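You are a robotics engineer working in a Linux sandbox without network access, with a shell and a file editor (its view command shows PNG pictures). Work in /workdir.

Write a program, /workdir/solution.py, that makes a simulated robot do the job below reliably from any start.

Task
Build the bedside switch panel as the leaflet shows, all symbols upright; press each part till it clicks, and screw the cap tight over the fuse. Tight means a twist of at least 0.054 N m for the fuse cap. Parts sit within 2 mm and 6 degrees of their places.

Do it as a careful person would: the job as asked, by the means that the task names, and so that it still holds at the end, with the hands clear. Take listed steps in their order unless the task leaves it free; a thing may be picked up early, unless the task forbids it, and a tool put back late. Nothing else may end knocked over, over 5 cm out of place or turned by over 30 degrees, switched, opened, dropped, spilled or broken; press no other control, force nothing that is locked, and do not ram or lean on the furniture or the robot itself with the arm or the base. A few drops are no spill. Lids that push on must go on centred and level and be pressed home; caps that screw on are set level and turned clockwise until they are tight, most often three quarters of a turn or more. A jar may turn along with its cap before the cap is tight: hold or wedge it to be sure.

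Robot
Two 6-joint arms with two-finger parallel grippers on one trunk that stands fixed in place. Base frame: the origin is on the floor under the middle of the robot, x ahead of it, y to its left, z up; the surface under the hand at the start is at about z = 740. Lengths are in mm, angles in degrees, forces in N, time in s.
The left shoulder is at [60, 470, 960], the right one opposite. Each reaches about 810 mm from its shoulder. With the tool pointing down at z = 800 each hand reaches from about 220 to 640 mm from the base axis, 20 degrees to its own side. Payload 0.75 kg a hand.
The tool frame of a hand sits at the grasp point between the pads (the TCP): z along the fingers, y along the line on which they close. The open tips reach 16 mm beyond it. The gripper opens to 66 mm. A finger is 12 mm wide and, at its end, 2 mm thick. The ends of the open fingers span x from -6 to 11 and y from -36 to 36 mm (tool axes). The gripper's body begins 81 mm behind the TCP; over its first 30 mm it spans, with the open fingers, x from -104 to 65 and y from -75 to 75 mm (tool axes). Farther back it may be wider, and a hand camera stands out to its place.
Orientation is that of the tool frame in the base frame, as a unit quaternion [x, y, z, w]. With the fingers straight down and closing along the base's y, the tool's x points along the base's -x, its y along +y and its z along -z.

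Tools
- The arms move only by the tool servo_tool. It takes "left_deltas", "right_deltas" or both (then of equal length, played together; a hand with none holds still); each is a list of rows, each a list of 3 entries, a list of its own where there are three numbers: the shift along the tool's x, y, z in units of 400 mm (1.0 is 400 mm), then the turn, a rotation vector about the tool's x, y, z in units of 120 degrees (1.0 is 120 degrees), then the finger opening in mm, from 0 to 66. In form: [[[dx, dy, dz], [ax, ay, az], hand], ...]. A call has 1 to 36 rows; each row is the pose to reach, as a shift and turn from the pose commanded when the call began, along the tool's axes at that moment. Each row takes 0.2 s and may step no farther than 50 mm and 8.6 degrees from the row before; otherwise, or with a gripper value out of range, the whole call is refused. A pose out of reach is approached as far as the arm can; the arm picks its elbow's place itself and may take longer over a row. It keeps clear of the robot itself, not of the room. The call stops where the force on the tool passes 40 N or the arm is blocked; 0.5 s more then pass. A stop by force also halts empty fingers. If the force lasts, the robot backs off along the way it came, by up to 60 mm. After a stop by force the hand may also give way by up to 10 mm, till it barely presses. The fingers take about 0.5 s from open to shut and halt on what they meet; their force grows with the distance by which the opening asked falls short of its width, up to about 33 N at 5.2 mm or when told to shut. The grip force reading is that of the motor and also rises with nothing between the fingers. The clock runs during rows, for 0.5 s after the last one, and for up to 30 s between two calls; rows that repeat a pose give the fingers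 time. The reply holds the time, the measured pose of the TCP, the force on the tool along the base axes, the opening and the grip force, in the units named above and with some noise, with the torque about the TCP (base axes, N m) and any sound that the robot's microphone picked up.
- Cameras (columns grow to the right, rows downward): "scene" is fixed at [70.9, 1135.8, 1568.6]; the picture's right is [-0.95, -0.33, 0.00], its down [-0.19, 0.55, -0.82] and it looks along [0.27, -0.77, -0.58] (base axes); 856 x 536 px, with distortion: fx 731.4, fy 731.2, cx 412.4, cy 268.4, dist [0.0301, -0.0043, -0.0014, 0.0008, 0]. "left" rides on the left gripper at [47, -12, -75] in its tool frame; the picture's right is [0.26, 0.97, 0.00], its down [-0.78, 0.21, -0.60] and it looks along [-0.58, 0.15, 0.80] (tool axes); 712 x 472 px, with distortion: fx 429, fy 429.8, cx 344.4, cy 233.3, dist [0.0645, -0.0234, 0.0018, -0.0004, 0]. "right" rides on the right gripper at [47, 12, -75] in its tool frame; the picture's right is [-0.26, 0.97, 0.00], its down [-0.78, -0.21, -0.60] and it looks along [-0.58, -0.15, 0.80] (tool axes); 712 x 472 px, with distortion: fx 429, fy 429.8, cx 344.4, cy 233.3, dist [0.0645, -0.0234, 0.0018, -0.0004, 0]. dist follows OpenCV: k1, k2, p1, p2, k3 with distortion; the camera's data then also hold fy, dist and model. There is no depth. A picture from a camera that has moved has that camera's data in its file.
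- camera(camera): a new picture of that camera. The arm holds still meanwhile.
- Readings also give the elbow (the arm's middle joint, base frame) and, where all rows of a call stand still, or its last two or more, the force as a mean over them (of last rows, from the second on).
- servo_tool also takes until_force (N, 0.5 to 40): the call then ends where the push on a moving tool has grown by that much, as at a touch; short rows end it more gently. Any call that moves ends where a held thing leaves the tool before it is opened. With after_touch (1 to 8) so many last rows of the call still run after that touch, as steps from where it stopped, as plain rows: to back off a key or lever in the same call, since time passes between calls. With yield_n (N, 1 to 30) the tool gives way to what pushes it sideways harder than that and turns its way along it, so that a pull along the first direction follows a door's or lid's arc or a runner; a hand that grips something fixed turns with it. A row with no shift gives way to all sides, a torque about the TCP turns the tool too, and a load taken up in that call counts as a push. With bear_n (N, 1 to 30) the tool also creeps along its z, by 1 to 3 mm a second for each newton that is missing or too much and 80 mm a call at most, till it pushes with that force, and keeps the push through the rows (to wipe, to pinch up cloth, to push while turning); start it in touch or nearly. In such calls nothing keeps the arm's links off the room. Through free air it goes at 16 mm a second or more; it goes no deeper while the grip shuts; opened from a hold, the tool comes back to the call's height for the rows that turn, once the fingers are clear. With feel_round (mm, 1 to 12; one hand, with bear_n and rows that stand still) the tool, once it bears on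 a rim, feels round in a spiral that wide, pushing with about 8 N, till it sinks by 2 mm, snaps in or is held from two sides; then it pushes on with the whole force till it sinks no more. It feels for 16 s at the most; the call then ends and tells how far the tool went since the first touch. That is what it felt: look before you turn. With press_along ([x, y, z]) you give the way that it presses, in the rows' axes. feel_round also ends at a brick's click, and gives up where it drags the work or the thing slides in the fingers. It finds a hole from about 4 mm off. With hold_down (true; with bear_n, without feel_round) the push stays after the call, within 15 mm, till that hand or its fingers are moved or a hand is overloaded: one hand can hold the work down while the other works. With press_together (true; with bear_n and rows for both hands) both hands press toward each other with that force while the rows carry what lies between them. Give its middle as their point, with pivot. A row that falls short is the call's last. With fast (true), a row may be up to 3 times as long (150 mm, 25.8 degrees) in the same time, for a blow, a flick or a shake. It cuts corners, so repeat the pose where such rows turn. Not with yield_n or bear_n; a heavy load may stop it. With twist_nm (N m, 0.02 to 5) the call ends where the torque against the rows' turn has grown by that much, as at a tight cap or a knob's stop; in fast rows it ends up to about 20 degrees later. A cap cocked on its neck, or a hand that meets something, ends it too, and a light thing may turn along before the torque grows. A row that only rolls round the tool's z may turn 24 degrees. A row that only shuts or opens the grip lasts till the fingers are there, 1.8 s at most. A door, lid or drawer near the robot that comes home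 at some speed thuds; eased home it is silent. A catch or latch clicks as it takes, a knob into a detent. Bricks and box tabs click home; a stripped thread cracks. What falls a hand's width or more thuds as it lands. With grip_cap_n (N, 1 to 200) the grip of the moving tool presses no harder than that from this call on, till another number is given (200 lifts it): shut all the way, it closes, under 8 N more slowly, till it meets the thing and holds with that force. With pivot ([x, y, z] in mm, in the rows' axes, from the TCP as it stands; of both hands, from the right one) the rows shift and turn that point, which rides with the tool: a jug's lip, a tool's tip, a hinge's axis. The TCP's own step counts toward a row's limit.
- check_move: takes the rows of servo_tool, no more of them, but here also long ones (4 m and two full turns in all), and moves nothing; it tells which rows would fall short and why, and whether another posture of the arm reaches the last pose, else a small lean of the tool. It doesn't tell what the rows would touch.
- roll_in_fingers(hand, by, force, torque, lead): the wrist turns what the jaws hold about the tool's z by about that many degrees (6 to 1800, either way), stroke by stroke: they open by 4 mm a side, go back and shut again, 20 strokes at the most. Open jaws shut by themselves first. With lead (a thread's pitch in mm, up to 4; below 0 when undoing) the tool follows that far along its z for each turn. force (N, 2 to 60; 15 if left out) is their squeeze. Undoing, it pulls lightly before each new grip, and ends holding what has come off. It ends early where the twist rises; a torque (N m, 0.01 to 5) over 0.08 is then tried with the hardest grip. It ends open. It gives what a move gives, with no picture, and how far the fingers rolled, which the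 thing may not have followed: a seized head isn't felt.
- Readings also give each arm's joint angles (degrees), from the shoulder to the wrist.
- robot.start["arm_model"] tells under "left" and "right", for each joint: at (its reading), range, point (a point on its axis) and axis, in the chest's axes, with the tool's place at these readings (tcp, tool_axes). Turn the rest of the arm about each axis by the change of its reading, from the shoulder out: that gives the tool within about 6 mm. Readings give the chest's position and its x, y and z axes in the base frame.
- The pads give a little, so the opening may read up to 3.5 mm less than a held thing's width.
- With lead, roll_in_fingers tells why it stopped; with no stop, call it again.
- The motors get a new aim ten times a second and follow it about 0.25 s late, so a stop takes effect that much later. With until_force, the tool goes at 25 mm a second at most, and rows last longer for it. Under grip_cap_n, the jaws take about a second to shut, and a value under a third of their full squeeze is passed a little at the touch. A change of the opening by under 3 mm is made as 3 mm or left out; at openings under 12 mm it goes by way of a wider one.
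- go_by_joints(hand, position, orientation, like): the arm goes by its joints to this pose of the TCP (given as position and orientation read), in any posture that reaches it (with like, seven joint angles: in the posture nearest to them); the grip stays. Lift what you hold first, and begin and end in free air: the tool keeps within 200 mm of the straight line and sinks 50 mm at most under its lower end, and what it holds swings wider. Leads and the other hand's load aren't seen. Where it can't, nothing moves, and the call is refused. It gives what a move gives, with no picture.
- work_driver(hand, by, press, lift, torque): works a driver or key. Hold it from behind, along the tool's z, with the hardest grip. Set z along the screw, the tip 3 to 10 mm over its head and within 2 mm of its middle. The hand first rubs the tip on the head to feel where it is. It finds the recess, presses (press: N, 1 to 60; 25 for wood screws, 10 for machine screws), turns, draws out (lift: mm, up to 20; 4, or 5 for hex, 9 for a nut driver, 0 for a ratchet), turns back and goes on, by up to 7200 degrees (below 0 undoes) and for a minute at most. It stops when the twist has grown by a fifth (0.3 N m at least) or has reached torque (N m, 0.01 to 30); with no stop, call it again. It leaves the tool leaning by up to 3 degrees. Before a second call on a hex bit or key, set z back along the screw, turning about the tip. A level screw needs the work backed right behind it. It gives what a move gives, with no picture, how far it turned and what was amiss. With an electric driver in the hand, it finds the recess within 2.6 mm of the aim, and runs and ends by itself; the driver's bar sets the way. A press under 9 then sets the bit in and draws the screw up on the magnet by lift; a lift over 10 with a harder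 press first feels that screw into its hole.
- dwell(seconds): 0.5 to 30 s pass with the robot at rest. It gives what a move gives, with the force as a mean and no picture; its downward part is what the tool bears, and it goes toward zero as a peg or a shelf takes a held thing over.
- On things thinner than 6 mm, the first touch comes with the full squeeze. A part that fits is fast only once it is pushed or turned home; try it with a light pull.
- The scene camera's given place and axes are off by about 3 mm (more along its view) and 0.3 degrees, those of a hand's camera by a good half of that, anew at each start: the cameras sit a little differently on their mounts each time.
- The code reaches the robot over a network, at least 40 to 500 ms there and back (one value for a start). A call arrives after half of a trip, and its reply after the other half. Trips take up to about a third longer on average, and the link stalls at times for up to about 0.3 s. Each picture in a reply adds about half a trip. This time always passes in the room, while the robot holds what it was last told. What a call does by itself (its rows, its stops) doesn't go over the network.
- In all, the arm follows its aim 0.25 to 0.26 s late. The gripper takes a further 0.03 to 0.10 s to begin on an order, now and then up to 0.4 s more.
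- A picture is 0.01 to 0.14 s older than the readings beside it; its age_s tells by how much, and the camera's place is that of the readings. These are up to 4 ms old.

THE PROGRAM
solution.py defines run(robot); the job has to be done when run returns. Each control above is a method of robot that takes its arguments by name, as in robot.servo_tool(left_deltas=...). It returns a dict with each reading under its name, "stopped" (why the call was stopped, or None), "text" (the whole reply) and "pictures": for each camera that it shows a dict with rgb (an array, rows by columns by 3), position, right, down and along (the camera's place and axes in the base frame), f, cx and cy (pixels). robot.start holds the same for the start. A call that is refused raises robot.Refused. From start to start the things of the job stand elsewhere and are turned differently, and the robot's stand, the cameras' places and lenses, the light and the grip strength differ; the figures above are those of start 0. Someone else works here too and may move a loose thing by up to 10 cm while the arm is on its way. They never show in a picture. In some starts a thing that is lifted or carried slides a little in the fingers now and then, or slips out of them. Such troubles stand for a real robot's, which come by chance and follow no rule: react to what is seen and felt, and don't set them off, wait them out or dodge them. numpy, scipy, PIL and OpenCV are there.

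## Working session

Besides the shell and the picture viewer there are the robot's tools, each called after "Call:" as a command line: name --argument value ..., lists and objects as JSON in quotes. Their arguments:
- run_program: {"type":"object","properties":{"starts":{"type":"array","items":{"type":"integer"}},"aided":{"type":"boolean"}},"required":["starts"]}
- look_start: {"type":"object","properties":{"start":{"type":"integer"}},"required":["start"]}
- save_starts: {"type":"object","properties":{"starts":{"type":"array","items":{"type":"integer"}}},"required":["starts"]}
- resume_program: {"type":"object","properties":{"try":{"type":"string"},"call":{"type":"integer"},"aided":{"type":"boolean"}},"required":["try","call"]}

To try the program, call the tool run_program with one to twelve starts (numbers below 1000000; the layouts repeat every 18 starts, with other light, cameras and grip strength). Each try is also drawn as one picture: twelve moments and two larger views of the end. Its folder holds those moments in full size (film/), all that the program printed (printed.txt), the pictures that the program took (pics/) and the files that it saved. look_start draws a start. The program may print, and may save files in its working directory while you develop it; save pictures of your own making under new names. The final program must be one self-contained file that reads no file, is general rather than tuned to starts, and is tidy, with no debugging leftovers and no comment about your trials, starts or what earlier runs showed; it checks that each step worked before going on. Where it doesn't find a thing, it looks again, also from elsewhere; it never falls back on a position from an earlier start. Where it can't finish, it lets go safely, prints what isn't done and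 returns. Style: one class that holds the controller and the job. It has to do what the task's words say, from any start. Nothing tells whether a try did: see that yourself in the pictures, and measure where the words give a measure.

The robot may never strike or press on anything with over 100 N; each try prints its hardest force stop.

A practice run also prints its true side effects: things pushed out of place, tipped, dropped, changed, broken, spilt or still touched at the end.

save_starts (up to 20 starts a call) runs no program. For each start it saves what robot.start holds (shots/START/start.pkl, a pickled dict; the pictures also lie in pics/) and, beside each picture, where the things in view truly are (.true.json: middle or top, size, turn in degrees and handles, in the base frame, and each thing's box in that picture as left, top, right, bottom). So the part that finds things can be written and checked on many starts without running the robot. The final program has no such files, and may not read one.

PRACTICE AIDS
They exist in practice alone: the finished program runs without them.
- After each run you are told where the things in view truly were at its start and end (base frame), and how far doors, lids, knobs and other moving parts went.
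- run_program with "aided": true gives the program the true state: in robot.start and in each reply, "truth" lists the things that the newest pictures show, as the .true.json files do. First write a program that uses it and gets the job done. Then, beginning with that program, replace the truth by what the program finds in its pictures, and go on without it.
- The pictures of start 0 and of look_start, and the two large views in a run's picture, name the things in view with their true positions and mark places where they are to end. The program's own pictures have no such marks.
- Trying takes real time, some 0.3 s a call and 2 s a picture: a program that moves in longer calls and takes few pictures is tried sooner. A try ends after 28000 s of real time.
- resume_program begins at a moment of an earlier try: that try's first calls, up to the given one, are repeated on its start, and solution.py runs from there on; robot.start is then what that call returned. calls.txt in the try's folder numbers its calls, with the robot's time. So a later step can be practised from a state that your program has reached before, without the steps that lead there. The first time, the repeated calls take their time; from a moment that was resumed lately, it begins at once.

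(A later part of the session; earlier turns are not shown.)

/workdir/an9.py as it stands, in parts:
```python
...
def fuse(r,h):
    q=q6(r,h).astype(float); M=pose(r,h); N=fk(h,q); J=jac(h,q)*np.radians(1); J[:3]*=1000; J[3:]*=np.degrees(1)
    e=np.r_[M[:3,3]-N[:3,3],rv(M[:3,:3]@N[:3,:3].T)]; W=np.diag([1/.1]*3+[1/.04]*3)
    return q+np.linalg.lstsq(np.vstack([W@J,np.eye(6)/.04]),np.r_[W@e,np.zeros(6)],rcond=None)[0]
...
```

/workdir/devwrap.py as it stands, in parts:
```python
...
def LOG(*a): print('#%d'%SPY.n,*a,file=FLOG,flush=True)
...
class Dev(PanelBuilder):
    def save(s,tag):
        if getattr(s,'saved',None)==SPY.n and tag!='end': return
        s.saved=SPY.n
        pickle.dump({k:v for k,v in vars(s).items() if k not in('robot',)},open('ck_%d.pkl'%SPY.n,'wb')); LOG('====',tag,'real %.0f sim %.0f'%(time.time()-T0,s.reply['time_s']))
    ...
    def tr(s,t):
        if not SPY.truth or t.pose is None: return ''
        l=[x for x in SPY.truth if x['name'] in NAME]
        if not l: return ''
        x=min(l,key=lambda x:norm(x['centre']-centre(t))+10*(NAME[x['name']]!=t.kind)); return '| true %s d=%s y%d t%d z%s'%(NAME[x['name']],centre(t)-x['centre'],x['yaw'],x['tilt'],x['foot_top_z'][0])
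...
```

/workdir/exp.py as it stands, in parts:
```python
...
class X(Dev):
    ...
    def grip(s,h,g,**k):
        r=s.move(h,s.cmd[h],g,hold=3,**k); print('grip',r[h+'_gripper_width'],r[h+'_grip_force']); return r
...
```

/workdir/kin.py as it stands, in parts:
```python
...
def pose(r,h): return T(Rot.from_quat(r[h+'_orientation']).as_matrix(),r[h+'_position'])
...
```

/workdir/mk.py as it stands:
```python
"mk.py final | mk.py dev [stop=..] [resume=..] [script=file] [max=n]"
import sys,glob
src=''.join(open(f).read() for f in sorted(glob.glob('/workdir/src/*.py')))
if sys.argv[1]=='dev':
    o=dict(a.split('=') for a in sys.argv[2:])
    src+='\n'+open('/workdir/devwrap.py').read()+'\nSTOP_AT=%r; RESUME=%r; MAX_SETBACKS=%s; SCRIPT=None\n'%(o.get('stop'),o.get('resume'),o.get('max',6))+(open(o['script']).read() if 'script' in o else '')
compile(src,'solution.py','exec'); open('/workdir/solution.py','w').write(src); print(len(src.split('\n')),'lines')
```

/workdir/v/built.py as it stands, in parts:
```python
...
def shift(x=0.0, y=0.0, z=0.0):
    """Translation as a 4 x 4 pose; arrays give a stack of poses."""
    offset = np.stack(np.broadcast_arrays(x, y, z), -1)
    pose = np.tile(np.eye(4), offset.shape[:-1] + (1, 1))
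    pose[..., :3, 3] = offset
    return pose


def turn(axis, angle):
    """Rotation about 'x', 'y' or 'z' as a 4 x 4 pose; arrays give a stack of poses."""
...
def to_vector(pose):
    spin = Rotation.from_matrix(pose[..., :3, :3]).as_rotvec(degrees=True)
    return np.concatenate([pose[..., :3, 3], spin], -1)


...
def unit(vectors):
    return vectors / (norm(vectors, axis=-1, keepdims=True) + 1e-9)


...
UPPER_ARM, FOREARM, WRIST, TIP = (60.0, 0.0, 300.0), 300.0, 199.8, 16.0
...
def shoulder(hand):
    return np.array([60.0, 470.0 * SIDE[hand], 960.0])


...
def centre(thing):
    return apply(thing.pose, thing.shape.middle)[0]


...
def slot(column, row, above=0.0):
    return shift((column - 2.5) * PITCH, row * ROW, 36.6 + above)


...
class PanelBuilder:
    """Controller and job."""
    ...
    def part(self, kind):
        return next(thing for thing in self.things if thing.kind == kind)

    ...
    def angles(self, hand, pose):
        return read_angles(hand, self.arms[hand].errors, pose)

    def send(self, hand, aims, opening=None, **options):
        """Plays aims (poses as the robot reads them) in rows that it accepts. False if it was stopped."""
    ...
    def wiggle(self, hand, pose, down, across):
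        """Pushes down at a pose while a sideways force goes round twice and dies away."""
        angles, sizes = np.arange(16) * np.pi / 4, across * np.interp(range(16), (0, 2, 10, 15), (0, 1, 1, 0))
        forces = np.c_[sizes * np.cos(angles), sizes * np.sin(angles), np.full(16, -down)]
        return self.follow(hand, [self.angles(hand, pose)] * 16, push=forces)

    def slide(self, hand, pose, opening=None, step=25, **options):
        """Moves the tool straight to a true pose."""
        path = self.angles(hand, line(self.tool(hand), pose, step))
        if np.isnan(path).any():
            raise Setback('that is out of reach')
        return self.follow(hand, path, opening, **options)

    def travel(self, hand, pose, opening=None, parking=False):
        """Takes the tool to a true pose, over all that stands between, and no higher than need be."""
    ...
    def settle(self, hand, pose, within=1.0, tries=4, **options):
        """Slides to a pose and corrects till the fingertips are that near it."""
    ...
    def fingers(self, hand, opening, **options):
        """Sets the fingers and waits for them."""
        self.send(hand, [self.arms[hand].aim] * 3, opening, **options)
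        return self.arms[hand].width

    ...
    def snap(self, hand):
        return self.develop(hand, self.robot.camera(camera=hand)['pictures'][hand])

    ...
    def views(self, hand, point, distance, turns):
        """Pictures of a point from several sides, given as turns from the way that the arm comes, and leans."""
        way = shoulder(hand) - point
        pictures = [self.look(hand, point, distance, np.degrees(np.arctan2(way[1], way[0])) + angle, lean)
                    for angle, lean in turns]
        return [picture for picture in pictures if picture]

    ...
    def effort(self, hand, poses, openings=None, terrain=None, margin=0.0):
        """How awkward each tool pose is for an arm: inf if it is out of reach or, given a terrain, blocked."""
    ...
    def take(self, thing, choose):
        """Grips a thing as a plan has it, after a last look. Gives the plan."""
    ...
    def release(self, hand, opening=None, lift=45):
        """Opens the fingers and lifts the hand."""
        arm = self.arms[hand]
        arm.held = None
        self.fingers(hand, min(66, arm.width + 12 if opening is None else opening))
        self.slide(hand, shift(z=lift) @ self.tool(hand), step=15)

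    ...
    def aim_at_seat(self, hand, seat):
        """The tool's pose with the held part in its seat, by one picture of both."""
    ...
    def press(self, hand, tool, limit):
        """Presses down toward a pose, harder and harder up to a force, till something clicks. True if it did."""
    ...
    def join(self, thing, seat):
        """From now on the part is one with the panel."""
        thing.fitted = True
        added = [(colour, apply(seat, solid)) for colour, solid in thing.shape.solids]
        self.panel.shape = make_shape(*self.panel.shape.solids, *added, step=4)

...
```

```bash
cd /workdir; grep -v ==== runs/037_start0/log.txt | cut -c1-200; ls runs/037_start0/*.pkl
```

```text
#1037 700 q6 -57 tq -0.01 -0.04 F [-1.2 -1.9 2.0] w 16.3 (-44.0, [345.0, -34.0, 819.0], [809.0, 828.0], 1, -102.0)
#1041 750 q6 -7 tq -0.03 -0.01 F [-2.2 -4.4 2.3] w 16.3 (-97.0, [345.0, -34.0, 819.0], [809.0, 828.0], 0, -102.0)
#1045 800 q6 43 tq -0.05 -0.03 F [-4.8 -8.8 -1.7] w 16.3 (-148.0, [345.0, -34.0, 818.0], [809.0, 828.0], 0, -102.0)
#1049 850 q6 93 tq -0.00 0.01 F [3.4 5.0 -1.7] w 16.3 (162.0, [345.0, -34.0, 818.0], [809.0, 828.0], 0, -102.0)
#1053 900 q6 143 tq -0.12 -0.13 F [-0.8 0.0 1.0] w 16.3 (112.0, [344.0, -35.0, 818.0], [808.0, 827.0], 0, -102.0)
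#1063 950 q6 -58 tq -0.17 -0.18 F [-0.7 -3.3 4.4] w 14.1 (107.0, [345.0, -32.0, 818.0], [808.0, 827.0], 0, -102.0)
#1064    STOPPED stopped in row 5 (right hand): the held thing left the tool; the commanded pose is now the measured one
#1064 CRASH Traceback (most recent call last):
  File "solution.py", line 1562, in run
    if SCRIPT: SCRIPT(J)
               ~~~~~~^^^
  File "solution.py", line 1584, in SCRIPT
    J.save('turn %d'%total); roll(a,a+50,push=-3*Z); a+=50; total+=50
                             ~~~~^^^^^^^^^^^^^^^^^^
  File "solution.py", line 1580, in roll
    def roll(a,b,**k): return J.follow(hand,J.angles(hand,tool@turn('z',np.linspace(a,b,int(abs(b-a)/8)+2))),**k)
                              ~~~~~~~~^^^^^^^^^^^^^^^^^^^^^^^^^^^^^^^^^^^^^^^^^^^^^^^^^^^^^^^^^^^^^^^^^^^^^^^^^^^
  File "solution.py", line 605, in follow
    if not self.send(hand, aims, opening, **options):
           ~~~~~~~~~^^^^^^^^^^^^^^^^^^^^^^^^^^^^^^^^
  File "solution.py", line 586, in send
    raise Setback('it slipped out of the fingers')
<run_path>.Setback: it slipped out of the fingers

runs/037_start0/ck_1037.pkl
runs/037_start0/ck_1041.pkl
runs/037_start0/ck_1045.pkl
runs/037_start0/ck_1049.pkl
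runs/037_start0/ck_1059.pkl
runs/037_start0/ck_1063.pkl
runs/037_start0/ck_1064.pkl
```

```bash
cd /workdir; cat > s1.py <<'EOF'
def SCRIPT(J):
    hand='right'; arm=J.arms[hand]; t=arm.held
    J.heard.clear()
    tool=J.tool(hand)
    def tq():
        v=[J.tool(hand)[:3,2]@J.reply[hand+'_wrist_torque']]
        for i in range(3): J.send(hand,[arm.aim]); v.append(J.tool(hand)[:3,2]@J.reply[hand+'_wrist_torque'])
        return '%.3f'%np.mean(v)
    def cap():
        J.snap(hand); x=[x for x in SPY.truth if x['name']=='fuse cap'][0]; b=[x for x in SPY.truth if x['name']=='fuse holder']
        return x['yaw'],x['centre'],x['foot_top_z'],x['tilt'],b and b[0]['yaw']
    def roll(a,**k): return J.send(hand,[arm.aim@turn('z',a)],**k)
    for a in (15,10,5,5,5,5,5,5):
        roll(a); LOG('q6 %.0f'%arm.q[5],'tq',tq(),'w',arm.width,cap())
    held=arm.held; arm.held=None; J.fingers(hand,26); LOG('open',tq(),cap())
    roll(5); LOG('free fwd',tq()); roll(-30); LOG('free back',tq())
    J.fingers(hand,0); LOG('shut',tq(),cap())
    for a in (-1,-1,-2,-3,-5,-5,-10):
        roll(a); LOG('q6 %.0f'%arm.q[5],'tq',tq(),'w',arm.width,cap())
    LOG(J.reply['text'])
EOF
python3 mk.py dev resume=037_start0/ck_1049.pkl script=s1.py
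```

```text
1589 lines
```

Call:
resume_program --try "037_start0" --call 1049 --aided true

```text
start 0: the program ran to its end; ended at 2066 s after 93 calls; force stops 0; side effects: sp cap is still touched; picture: runs/038_start0/film.png
truly, at the start (base frame, mm): switch panel base middle [566.0, 102.0, 766.0], turned -100.0 degrees; fuse middle [440.0, -208.0, 756.0], turned -90.0 degrees; grid frame middle [620.0, 347.0, 745.0], turned 82.0 degrees; light switch middle [448.0, 296.0, 751.0], turned 116.0 degrees; light switch middle [478.0, -90.0, 751.0], turned -23.0 degrees; lamp switch middle [363.0, 426.0, 751.0], turned -50.0 degrees; cooling switch middle [443.0, 369.0, 751.0], turned -157.0 degrees; fan regulator middle [380.0, -105.0, 761.0], turned -169.0 degrees; socket module middle [401.0, 129.0, 755.0], turned -27.0 degrees; charger module middle [412.0, -307.0, 751.0], turned 31.0 degrees; privacy switch middle [437.0, 455.0, 751.0], turned 90.0 degrees; housekeeping switch middle [373.0, 18.0, 751.0], turned 93.0 degrees; fuse holder middle [321.0, 174.0, 751.0], turned -169.0 degrees; fuse cap middle [300.0, -131.0, 749.0], turned -77.0 degrees; cover plate middle [613.0, -189.0, 745.0], turned 89.0 degrees; regulator knob middle [486.0, -315.0, 747.0], turned 172.0 degrees
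truly, at the end (base frame, mm): switch panel base middle [390.0, 13.0, 766.0], turned -102.0 degrees; grid frame middle [390.0, 13.0, 793.0], turned -102.0 degrees; light switch middle [431.0, 39.0, 795.0], turned -102.0 degrees; light switch middle [436.0, 61.0, 795.0], turned -102.0 degrees; lamp switch middle [427.0, 17.0, 795.0], turned -101.0 degrees; cooling switch middle [422.0, -5.0, 795.0], turned -101.0 degrees; fan regulator middle [415.0, -38.0, 798.0], turned -101.0 degrees; socket module middle [365.0, 64.0, 793.0], turned -102.0 degrees; charger module middle [358.0, 31.0, 793.0], turned -102.0 degrees; privacy switch middle [354.0, 9.0, 795.0], turned -101.0 degrees; housekeeping switch middle [349.0, -13.0, 795.0], turned -102.0 degrees; fuse holder middle [344.0, -35.0, 795.0], turned -102.0 degrees; fuse cap middle [344.0, -35.0, 818.0], turned 124.0 degrees; cover plate middle [390.0, 13.0, 799.0], turned 78.0 degrees; regulator knob middle [486.0, -315.0, 747.0], turned 172.0 degrees; fuse block middle [397.0, -208.0, 745.0], turned -90.0 degrees
truly, parts that move: breakfast box left front ear turns from 90 (shut) to 0 (open) degrees: -0 at the start, -0 to -0 on the way, -0 at the end
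```

```bash
cd /workdir; grep -v "^left\|^chest" runs/038_start0/log.txt | cut -c1-200
```

```text
#1054 q6 108 tq -0.057 w 16.3 (146.0, [344.0, -35.0, 818.0], [809.0, 828.0], 0, -102.0)
#1059 q6 118 tq 0.008 w 16.2 (135.0, [344.0, -35.0, 818.0], [809.0, 828.0], 0, -102.0)
#1064 q6 123 tq -0.033 w 16.2 (130.0, [344.0, -35.0, 818.0], [808.0, 828.0], 0, -102.0)
#1069 q6 128 tq -0.026 w 16.2 (125.0, [344.0, -35.0, 818.0], [808.0, 828.0], 0, -102.0)
#1074 q6 132 tq -0.120 w 16.2 (121.0, [344.0, -35.0, 818.0], [808.0, 828.0], 0, -102.0)
#1079 q6 137 tq -0.112 w 16.2 (117.0, [344.0, -35.0, 818.0], [808.0, 828.0], 0, -102.0)
#1084 q6 142 tq -0.134 w 16.2 (112.0, [344.0, -36.0, 818.0], [808.0, 827.0], 0, -102.0)
#1089 q6 147 tq -0.117 w 16.3 (108.0, [344.0, -36.0, 818.0], [808.0, 827.0], 0, -102.0)
#1094 open -0.065 (108.0, [344.0, -36.0, 818.0], [808.0, 827.0], 0, -102.0)
#1098 free fwd 0.003
#1102 free back 0.059
#1107 shut -0.006 (109.0, [344.0, -35.0, 818.0], [808.0, 827.0], 0, -102.0)
#1112 q6 123 tq 0.061 w 16.3 (108.0, [344.0, -35.0, 818.0], [808.0, 827.0], 0, -102.0)
#1117 q6 122 tq 0.032 w 16.3 (108.0, [344.0, -35.0, 818.0], [808.0, 827.0], 1, -102.0)
#1122 q6 120 tq 0.045 w 16.2 (108.0, [344.0, -35.0, 818.0], [808.0, 827.0], 1, -102.0)
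#1127 q6 117 tq 0.043 w 16.3 (109.0, [344.0, -35.0, 818.0], [808.0, 827.0], 0, -102.0)
#1132 q6 113 tq 0.037 w 16.2 (112.0, [344.0, -35.0, 818.0], [808.0, 827.0], 0, -102.0)
#1137 q6 107 tq 0.025 w 16.2 (116.0, [344.0, -35.0, 818.0], [808.0, 827.0], 0, -102.0)
#1142 q6 97 tq 0.069 w 16.2 (124.0, [344.0, -35.0, 818.0], [808.0, 828.0], 0, -102.0)
#1142 time_s: 2065.0
right_position: [340.6, -29.2, 839.4]
right_orientation: [0.329, 0.944, 0.018, 0.011]
right_contact_force: [-2.9, -4.5, 0.9]
right_mean force: [-2.89, -3.51, -0.16]
right_wrist_torque: [0.23, 0.01, -0.05]
right_gripper_width: 16.2
right_grip_force: 33.0
right_joint angles: [57.8, 39.6, 0.0, 72.7, -0.8, 65.4, 96.4]
right_elbow: [186.0, -268.9, 1153.1]
right joints allow a turn about the tool's z of: [70.0, -270.0]
#1142 ==== end real 147 sim 2065
```

```bash
cd /workdir
cat > s1.py <<'EOF'
def SCRIPT(J):
    hand='right'; arm=J.arms[hand]; c=arm.held
    J.release(hand); J.join(c,slot(5,-1,31.7)); J.heard.clear()
    t=J.part('knob')
    plan=J.take(t,lambda:J.plan(t)); hand=plan.hand; arm=J.arms[hand]
    LOG('grip',to_vector(arm.grip),arm.grip@[0,0,TIP,1])
    seats = J.seats(t, np.eye(4)); poses = J.panel.pose @ seats @ arm.grip
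    seat = seats[np.nanargmin(J.effort(hand, poses) + abs(J.angles(hand, poses) - arm.q).sum(-1) / 1000)]
    J.travel(hand,shift(z=24)@J.panel.pose@seat@arm.grip); J.save('hover')
    tool=J.aim_at_seat(hand,seat); LOG('seen',to_vector(inv(J.lastfit.pose@seat)@t.pose),arm.q)
    inward=unit((shoulder(hand)-J.tool(hand)[:3,3])*[1,1,0]); R=np.c_[-inward,np.cross(Z,-inward),Z]
    def rel(): return R.T@((J.tool(hand)-tool)@[0,0,TIP,1])[:3]
    goal=shift(*inward)@tool
    J.settle(hand,shift(z=14)@goal,.7,3,step=4)
    for h in (8,5,2):
        PanelBuilder.slide(J,hand,shift(z=h)@goal,step=1.5,push=0); LOG(h,rel(),arm.force)
    J.snap(hand); LOG(J.tr(t))
    LOG(J.press(hand,tool,35)); J.snap(hand); LOG(J.tr(t))
    J.release(hand); J.views(hand,centre(J.panel),230,[(0,-10)]); LOG(J.tr(t))
EOF
python3 mk.py dev resume=038_start0/ck_1142.pkl script=s1.py
```

```text
1588 lines
```

Call:
resume_program --try "038_start0" --call 1142 --aided true

```text
start 0: the program ran to its end; ended at 2070 s after 2 calls; force stops 0; side effects: none; picture: runs/039_start0/film.png
truly, at the start (base frame, mm): switch panel base middle [566.0, 102.0, 766.0], turned -100.0 degrees; fuse middle [440.0, -208.0, 756.0], turned -90.0 degrees; grid frame middle [620.0, 347.0, 745.0], turned 82.0 degrees; light switch middle [448.0, 296.0, 751.0], turned 116.0 degrees; light switch middle [478.0, -90.0, 751.0], turned -23.0 degrees; lamp switch middle [363.0, 426.0, 751.0], turned -50.0 degrees; cooling switch middle [443.0, 369.0, 751.0], turned -157.0 degrees; fan regulator middle [380.0, -105.0, 761.0], turned -169.0 degrees; socket module middle [401.0, 129.0, 755.0], turned -27.0 degrees; charger module middle [412.0, -307.0, 751.0], turned 31.0 degrees; privacy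 switch middle [437.0, 455.0, 751.0], turned 90.0 degrees; housekeeping switch middle [373.0, 18.0, 751.0], turned 93.0 degrees; fuse holder middle [321.0, 174.0, 751.0], turned -169.0 degrees; fuse cap middle [300.0, -131.0, 749.0], turned -77.0 degrees; cover plate middle [613.0, -189.0, 745.0], turned 89.0 degrees; regulator knob middle [486.0, -315.0, 747.0], turned 172.0 degrees
truly, at the end (base frame, mm): switch panel base middle [390.0, 13.0, 766.0], turned -102.0 degrees; grid frame middle [390.0, 13.0, 793.0], turned -102.0 degrees; light switch middle [431.0, 39.0, 795.0], turned -102.0 degrees; light switch middle [436.0, 61.0, 795.0], turned -102.0 degrees; lamp switch middle [427.0, 17.0, 795.0], turned -101.0 degrees; cooling switch middle [422.0, -5.0, 795.0], turned -101.0 degrees; fan regulator middle [415.0, -38.0, 798.0], turned -101.0 degrees; socket module middle [365.0, 64.0, 793.0], turned -102.0 degrees; charger module middle [358.0, 31.0, 793.0], turned -102.0 degrees; privacy switch middle [354.0, 9.0, 795.0], turned -101.0 degrees; housekeeping switch middle [349.0, -13.0, 795.0], turned -102.0 degrees; fuse holder middle [344.0, -35.0, 795.0], turned -102.0 degrees; fuse cap middle [344.0, -35.0, 818.0], turned 124.0 degrees; cover plate middle [390.0, 13.0, 799.0], turned 78.0 degrees; regulator knob middle [486.0, -315.0, 747.0], turned 172.0 degrees; fuse block middle [397.0, -208.0, 745.0], turned -90.0 degrees
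CRASH
```

```bash
cd /workdir; cat runs/039_start0/log.txt | cut -c1-200; ls runs/039_start0/d/*.png
```

```text
#1144 CRASH Traceback (most recent call last):
  File "solution.py", line 1562, in run
    if SCRIPT: SCRIPT(J)
               ~~~~~~^^^
  File "solution.py", line 1571, in SCRIPT
    J.release(hand); J.join(c,slot(5,-1,31.7)); J.heard.clear()
                     ~~~~~~^^^^^^^^^^^^^^^^^^^
  File "solution.py", line 1403, in join
    thing.fitted = True
    ^^^^^^^^^^^^
AttributeError: 'NoneType' object has no attribute 'fitted' and no __dict__ for setting new attributes

#1144 ==== end real 3 sim 2069ls: cannot access 'runs/039_start0/d/*.png': No such file or directory
```

```bash
cd /workdir; ls; wc -l src/*.py; cat mk.py; cat devwrap.py; cat s1.py
```

```text
C004.pkl
C005.pkl
__pycache__
aimv.py
an1.py
an10.py
an2.py
an3.py
an3b.py
an4.py
an5.py
an6.py
an7.py
an8.py
an9.py
cal10.pkl
dev.py
devwrap.py
exp.py
exp2.py
fit0.py
kin.py
lg.sh
log.txt
mk.py
mont.py
mount.pkl
off.py
pics
q.pkl
runs
s1.py
shots
show.py
sm.py
snd.py
solution.py
src
start0
t.py
truth.py
v
vis0.py
  175 src/a_geometry.py
  226 src/b_shapes.py
  119 src/c_optics.py
   24 src/d_0init.py
  137 src/d_motion.py
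   58 src/e_look.py
   58 src/f_fit.py
   58 src/g_calibrate.py
  138 src/h_search.py
   45 src/i_map.py
   97 src/j_plan.py
  190 src/k_handle.py
  158 src/l_job.py
 1483 total
"mk.py final | mk.py dev [stop=..] [resume=..] [script=file] [max=n]"
import sys,glob
src=''.join(open(f).read() for f in sorted(glob.glob('/workdir/src/*.py')))
if sys.argv[1]=='dev':
    o=dict(a.split('=') for a in sys.argv[2:])
    src+='\n'+open('/workdir/devwrap.py').read()+'\nSTOP_AT=%r; RESUME=%r; MAX_SETBACKS=%s; SCRIPT=None\n'%(o.get('stop'),o.get('resume'),o.get('max',6))+(open(o['script']).read() if 'script' in o else '')
compile(src,'solution.py','exec'); open('/workdir/solution.py','w').write(src); print(len(src.split('\n')),'lines')
"development wrapper: logging, truth comparison, checkpoints"
import sys,os,pickle,time,copy,traceback
sys.path.insert(0,'/workdir')
np.set_printoptions(suppress=True,linewidth=220,formatter={'float':'{:.1f}'.format})
NAME={'switch panel base':'base','grid frame':'frame','cover plate':'cover','fuse block':'block','light switch':'light','lamp switch':'lamp','cooling switch':'cooling','privacy switch':'privacy','housekeeping switch':'housekeeping','charger module':'charger','socket module':'socket','fuse holder':'holder','fan regulator':'regulator','regulator knob':'knob','fuse cap':'cap','fuse':'fuse'}
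class Stop(Exception): pass
class Spy:
    def __init__(s,robot): s.r=robot; s.start=robot.start; s.n=0; s.truth=None; s.wait=0; s.Refused=robot.Refused
    def __getattr__(s,name):
        def call(**k):
            s.n+=1; t=time.time(); r=getattr(s.r,name)(**k); s.wait+=time.time()-t
            if name=='camera': s.truth=r.get('truth'); s.shot=r['pictures'][k['camera']]
            if r.get('stopped'): LOG('   STOPPED',r['stopped'][:150])
            for l in r['text'].split('\n'):
                if l.startswith('heard') or 'out of reach' in l: LOG('   ',l[:100])
            return r
        return call
FLOG=open('log.txt','w')
def LOG(*a): print('#%d'%SPY.n,*a,file=FLOG,flush=True)
def tp(p): return '%s y%.1f t%.1f'%(p[:3,3]-[0,0,740],heading(p) if abs(p[2,2])>.5 else np.degrees(np.arctan2(-p[1,2],-p[0,2])),np.degrees(np.arccos(np.clip(p[2,2],-1,1)))) if p is not None else None
def small(t): return Record(**{k:v for k,v in vars(t).items() if k!='shape'})
class Dev(PanelBuilder):
    def save(s,tag):
        if getattr(s,'saved',None)==SPY.n and tag!='end': return
        s.saved=SPY.n
        pickle.dump({k:v for k,v in vars(s).items() if k not in('robot',)},open('ck_%d.pkl'%SPY.n,'wb')); LOG('====',tag,'real %.0f sim %.0f'%(time.time()-T0,s.reply['time_s']))
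    def snap(s,hand):
        p=super().snap(hand); p.n=SPY.n; sh=SPY.shot
        os.makedirs('d',exist_ok=True); cv2.imwrite('d/%04d.png'%SPY.n,sh['rgb'][...,::-1])
        pickle.dump(dict(hand=hand,shot={k:v for k,v in sh.items() if k!='rgb'},arms=copy.deepcopy({h:Record(**{k:(v if k!='held' else v and [t is v for t in s.things].index(True)) for k,v in vars(a).items()}) for h,a in s.arms.items()}),things=[small(t) for t in s.things],truth=SPY.truth),open('d/%04d.pkl'%SPY.n,'wb'))
        return p
    def tr(s,t):
        if not SPY.truth or t.pose is None: return ''
        l=[x for x in SPY.truth if x['name'] in NAME]
        if not l: return ''
        x=min(l,key=lambda x:norm(x['centre']-centre(t))+10*(NAME[x['name']]!=t.kind)); return '| true %s d=%s y%d t%d z%s'%(NAME[x['name']],centre(t)-x['centre'],x['yaw'],x['tilt'],x['foot_top_z'][0])
    def fit_near(s,*a,**k):
        f=super().fit_near(*a,**k); s.fits=getattr(s,'fits',[])+[f]; return f
    def plan_drag(s):
        p=super().plan_drag(); LOG('  drag',p.hand,p.grip[:3,3],'->',tp(p.spot[-1])); return p
    def fit(s,*a,**k):
        s.lastfit=f=super().fit(*a,**k); return f
    def calibrate_by(s,pictures,things,rough=False):
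        r=super().calibrate_by(pictures,things,rough); LOG('calibrate',len(r[0]),'share %.2f'%r[1],[tp(t.pose) for t in things]); return r
    def find(s,t,pictures,region,odd=False):
        r=super().find(t,pictures,region,odd); LOG('  find',t.kind,r,tp(t.pose)); return r
    def observe(s,t,pictures):
        b=t.pose; s.fits=[]; r=super().observe(t,pictures); s.lastfit=max(s.fits,key=lambda f:f.share) if s.fits else s.lastfit; LOG('  observe',t.kind,r,'%.2f/%d'%(s.lastfit.share,s.lastfit.count),tp(t.pose),'known' if t.known else '','moved %.1f %.1f'%apart(b,t.pose) if t.pose is not None else '',s.tr(t)); return r
    def plan(s,t,aside=False):
        t0=time.time(); p=super().plan(t,aside); LOG('  plan',t.kind,p.hand,'lean %.0f'%np.degrees(np.arccos(np.clip(-(t.pose@p.grip)[2,2],-1,1))),'q',s.angles(p.hand,t.pose@p.grip).round(),'->',tp(p.spot),'%.1fs'%(time.time()-t0)); return p
    def choose_berth(s):
        b=super().choose_berth(); LOG('berth',tp(b)); return b
    def check_hold(s,hand):
        a=s.arms[hand]; g=a.grip; p=super().check_hold(hand); LOG('  hold',a.held.kind,'w',a.width,'%.2f/%d'%(s.lastfit.share,s.lastfit.count),to_vector(inv(g)@a.grip),s.tr(a.held)); return p
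    def aim_at_seat(s,hand,seat):
        b=s.panel.pose; r=super().aim_at_seat(hand,seat); LOG('  aim','%.2f/%d'%(s.lastfit.share,s.lastfit.count),'panel moved',to_vector(inv(b)@s.lastfit.pose)); return r
    def slide(s,hand,pose,*a,**k):
        r=super().slide(hand,pose,*a,**k); arm=s.arms[hand]
        if k.get('step',25)<=4: LOG('    slide push',norm(k.get('push',0)),'miss',((s.tool(hand)-pose)@[0,0,TIP,1])[:3],'F',arm.force,'w',arm.width)
        return r
    def attempt(s,what,step,*a,**k):
        s.save(what)
        if what==STOP_AT: raise Stop()
        return super().attempt(what,step,*a,**k)
    def take(s,t,choose):
        s.save('take '+t.kind); return super().take(t,choose)
    def recover(s):
        LOG('!! SETBACK',traceback.format_exc().split('\n')[-2]); s.setbacks=getattr(s,'setbacks',0)+1
        if s.setbacks>MAX_SETBACKS: raise Stop()
        super().recover()
def run(robot):
    global SPY,T0
    SPY=Spy(robot); T0=time.time()
    if RESUME:
        J=Dev.__new__(Dev); vars(J).update(pickle.load(open('/workdir/runs/'+RESUME,'rb'))); J.robot=SPY; SPY.n=int(RESUME.split('_')[-1][:-4])
    else: J=Dev(SPY)
    try:
        if SCRIPT: SCRIPT(J)
        else: J.run()
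    except Stop: print('stopped')
    except Exception: LOG('CRASH',traceback.format_exc()[-1500:]); print('CRASH')
    finally: J.save('end')
def SCRIPT(J):
    hand='right'; arm=J.arms[hand]; c=arm.held
    J.release(hand); J.join(c,slot(5,-1,31.7)); J.heard.clear()
    t=J.part('knob')
    plan=J.take(t,lambda:J.plan(t)); hand=plan.hand; arm=J.arms[hand]
    LOG('grip',to_vector(arm.grip),arm.grip@[0,0,TIP,1])
    seats = J.seats(t, np.eye(4)); poses = J.panel.pose @ seats @ arm.grip
    seat = seats[np.nanargmin(J.effort(hand, poses) + abs(J.angles(hand, poses) - arm.q).sum(-1) / 1000)]
    J.travel(hand,shift(z=24)@J.panel.pose@seat@arm.grip); J.save('hover')
    tool=J.aim_at_seat(hand,seat); LOG('seen',to_vector(inv(J.lastfit.pose@seat)@t.pose),arm.q)
    inward=unit((shoulder(hand)-J.tool(hand)[:3,3])*[1,1,0]); R=np.c_[-inward,np.cross(Z,-inward),Z]
    def rel(): return R.T@((J.tool(hand)-tool)@[0,0,TIP,1])[:3]
    goal=shift(*inward)@tool
    J.settle(hand,shift(z=14)@goal,.7,3,step=4)
    for h in (8,5,2):
        PanelBuilder.slide(J,hand,shift(z=h)@goal,step=1.5,push=0); LOG(h,rel(),arm.force)
    J.snap(hand); LOG(J.tr(t))
    LOG(J.press(hand,tool,35)); J.snap(hand); LOG(J.tr(t))
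    J.release(hand); J.views(hand,centre(J.panel),230,[(0,-10)]); LOG(J.tr(t))
```

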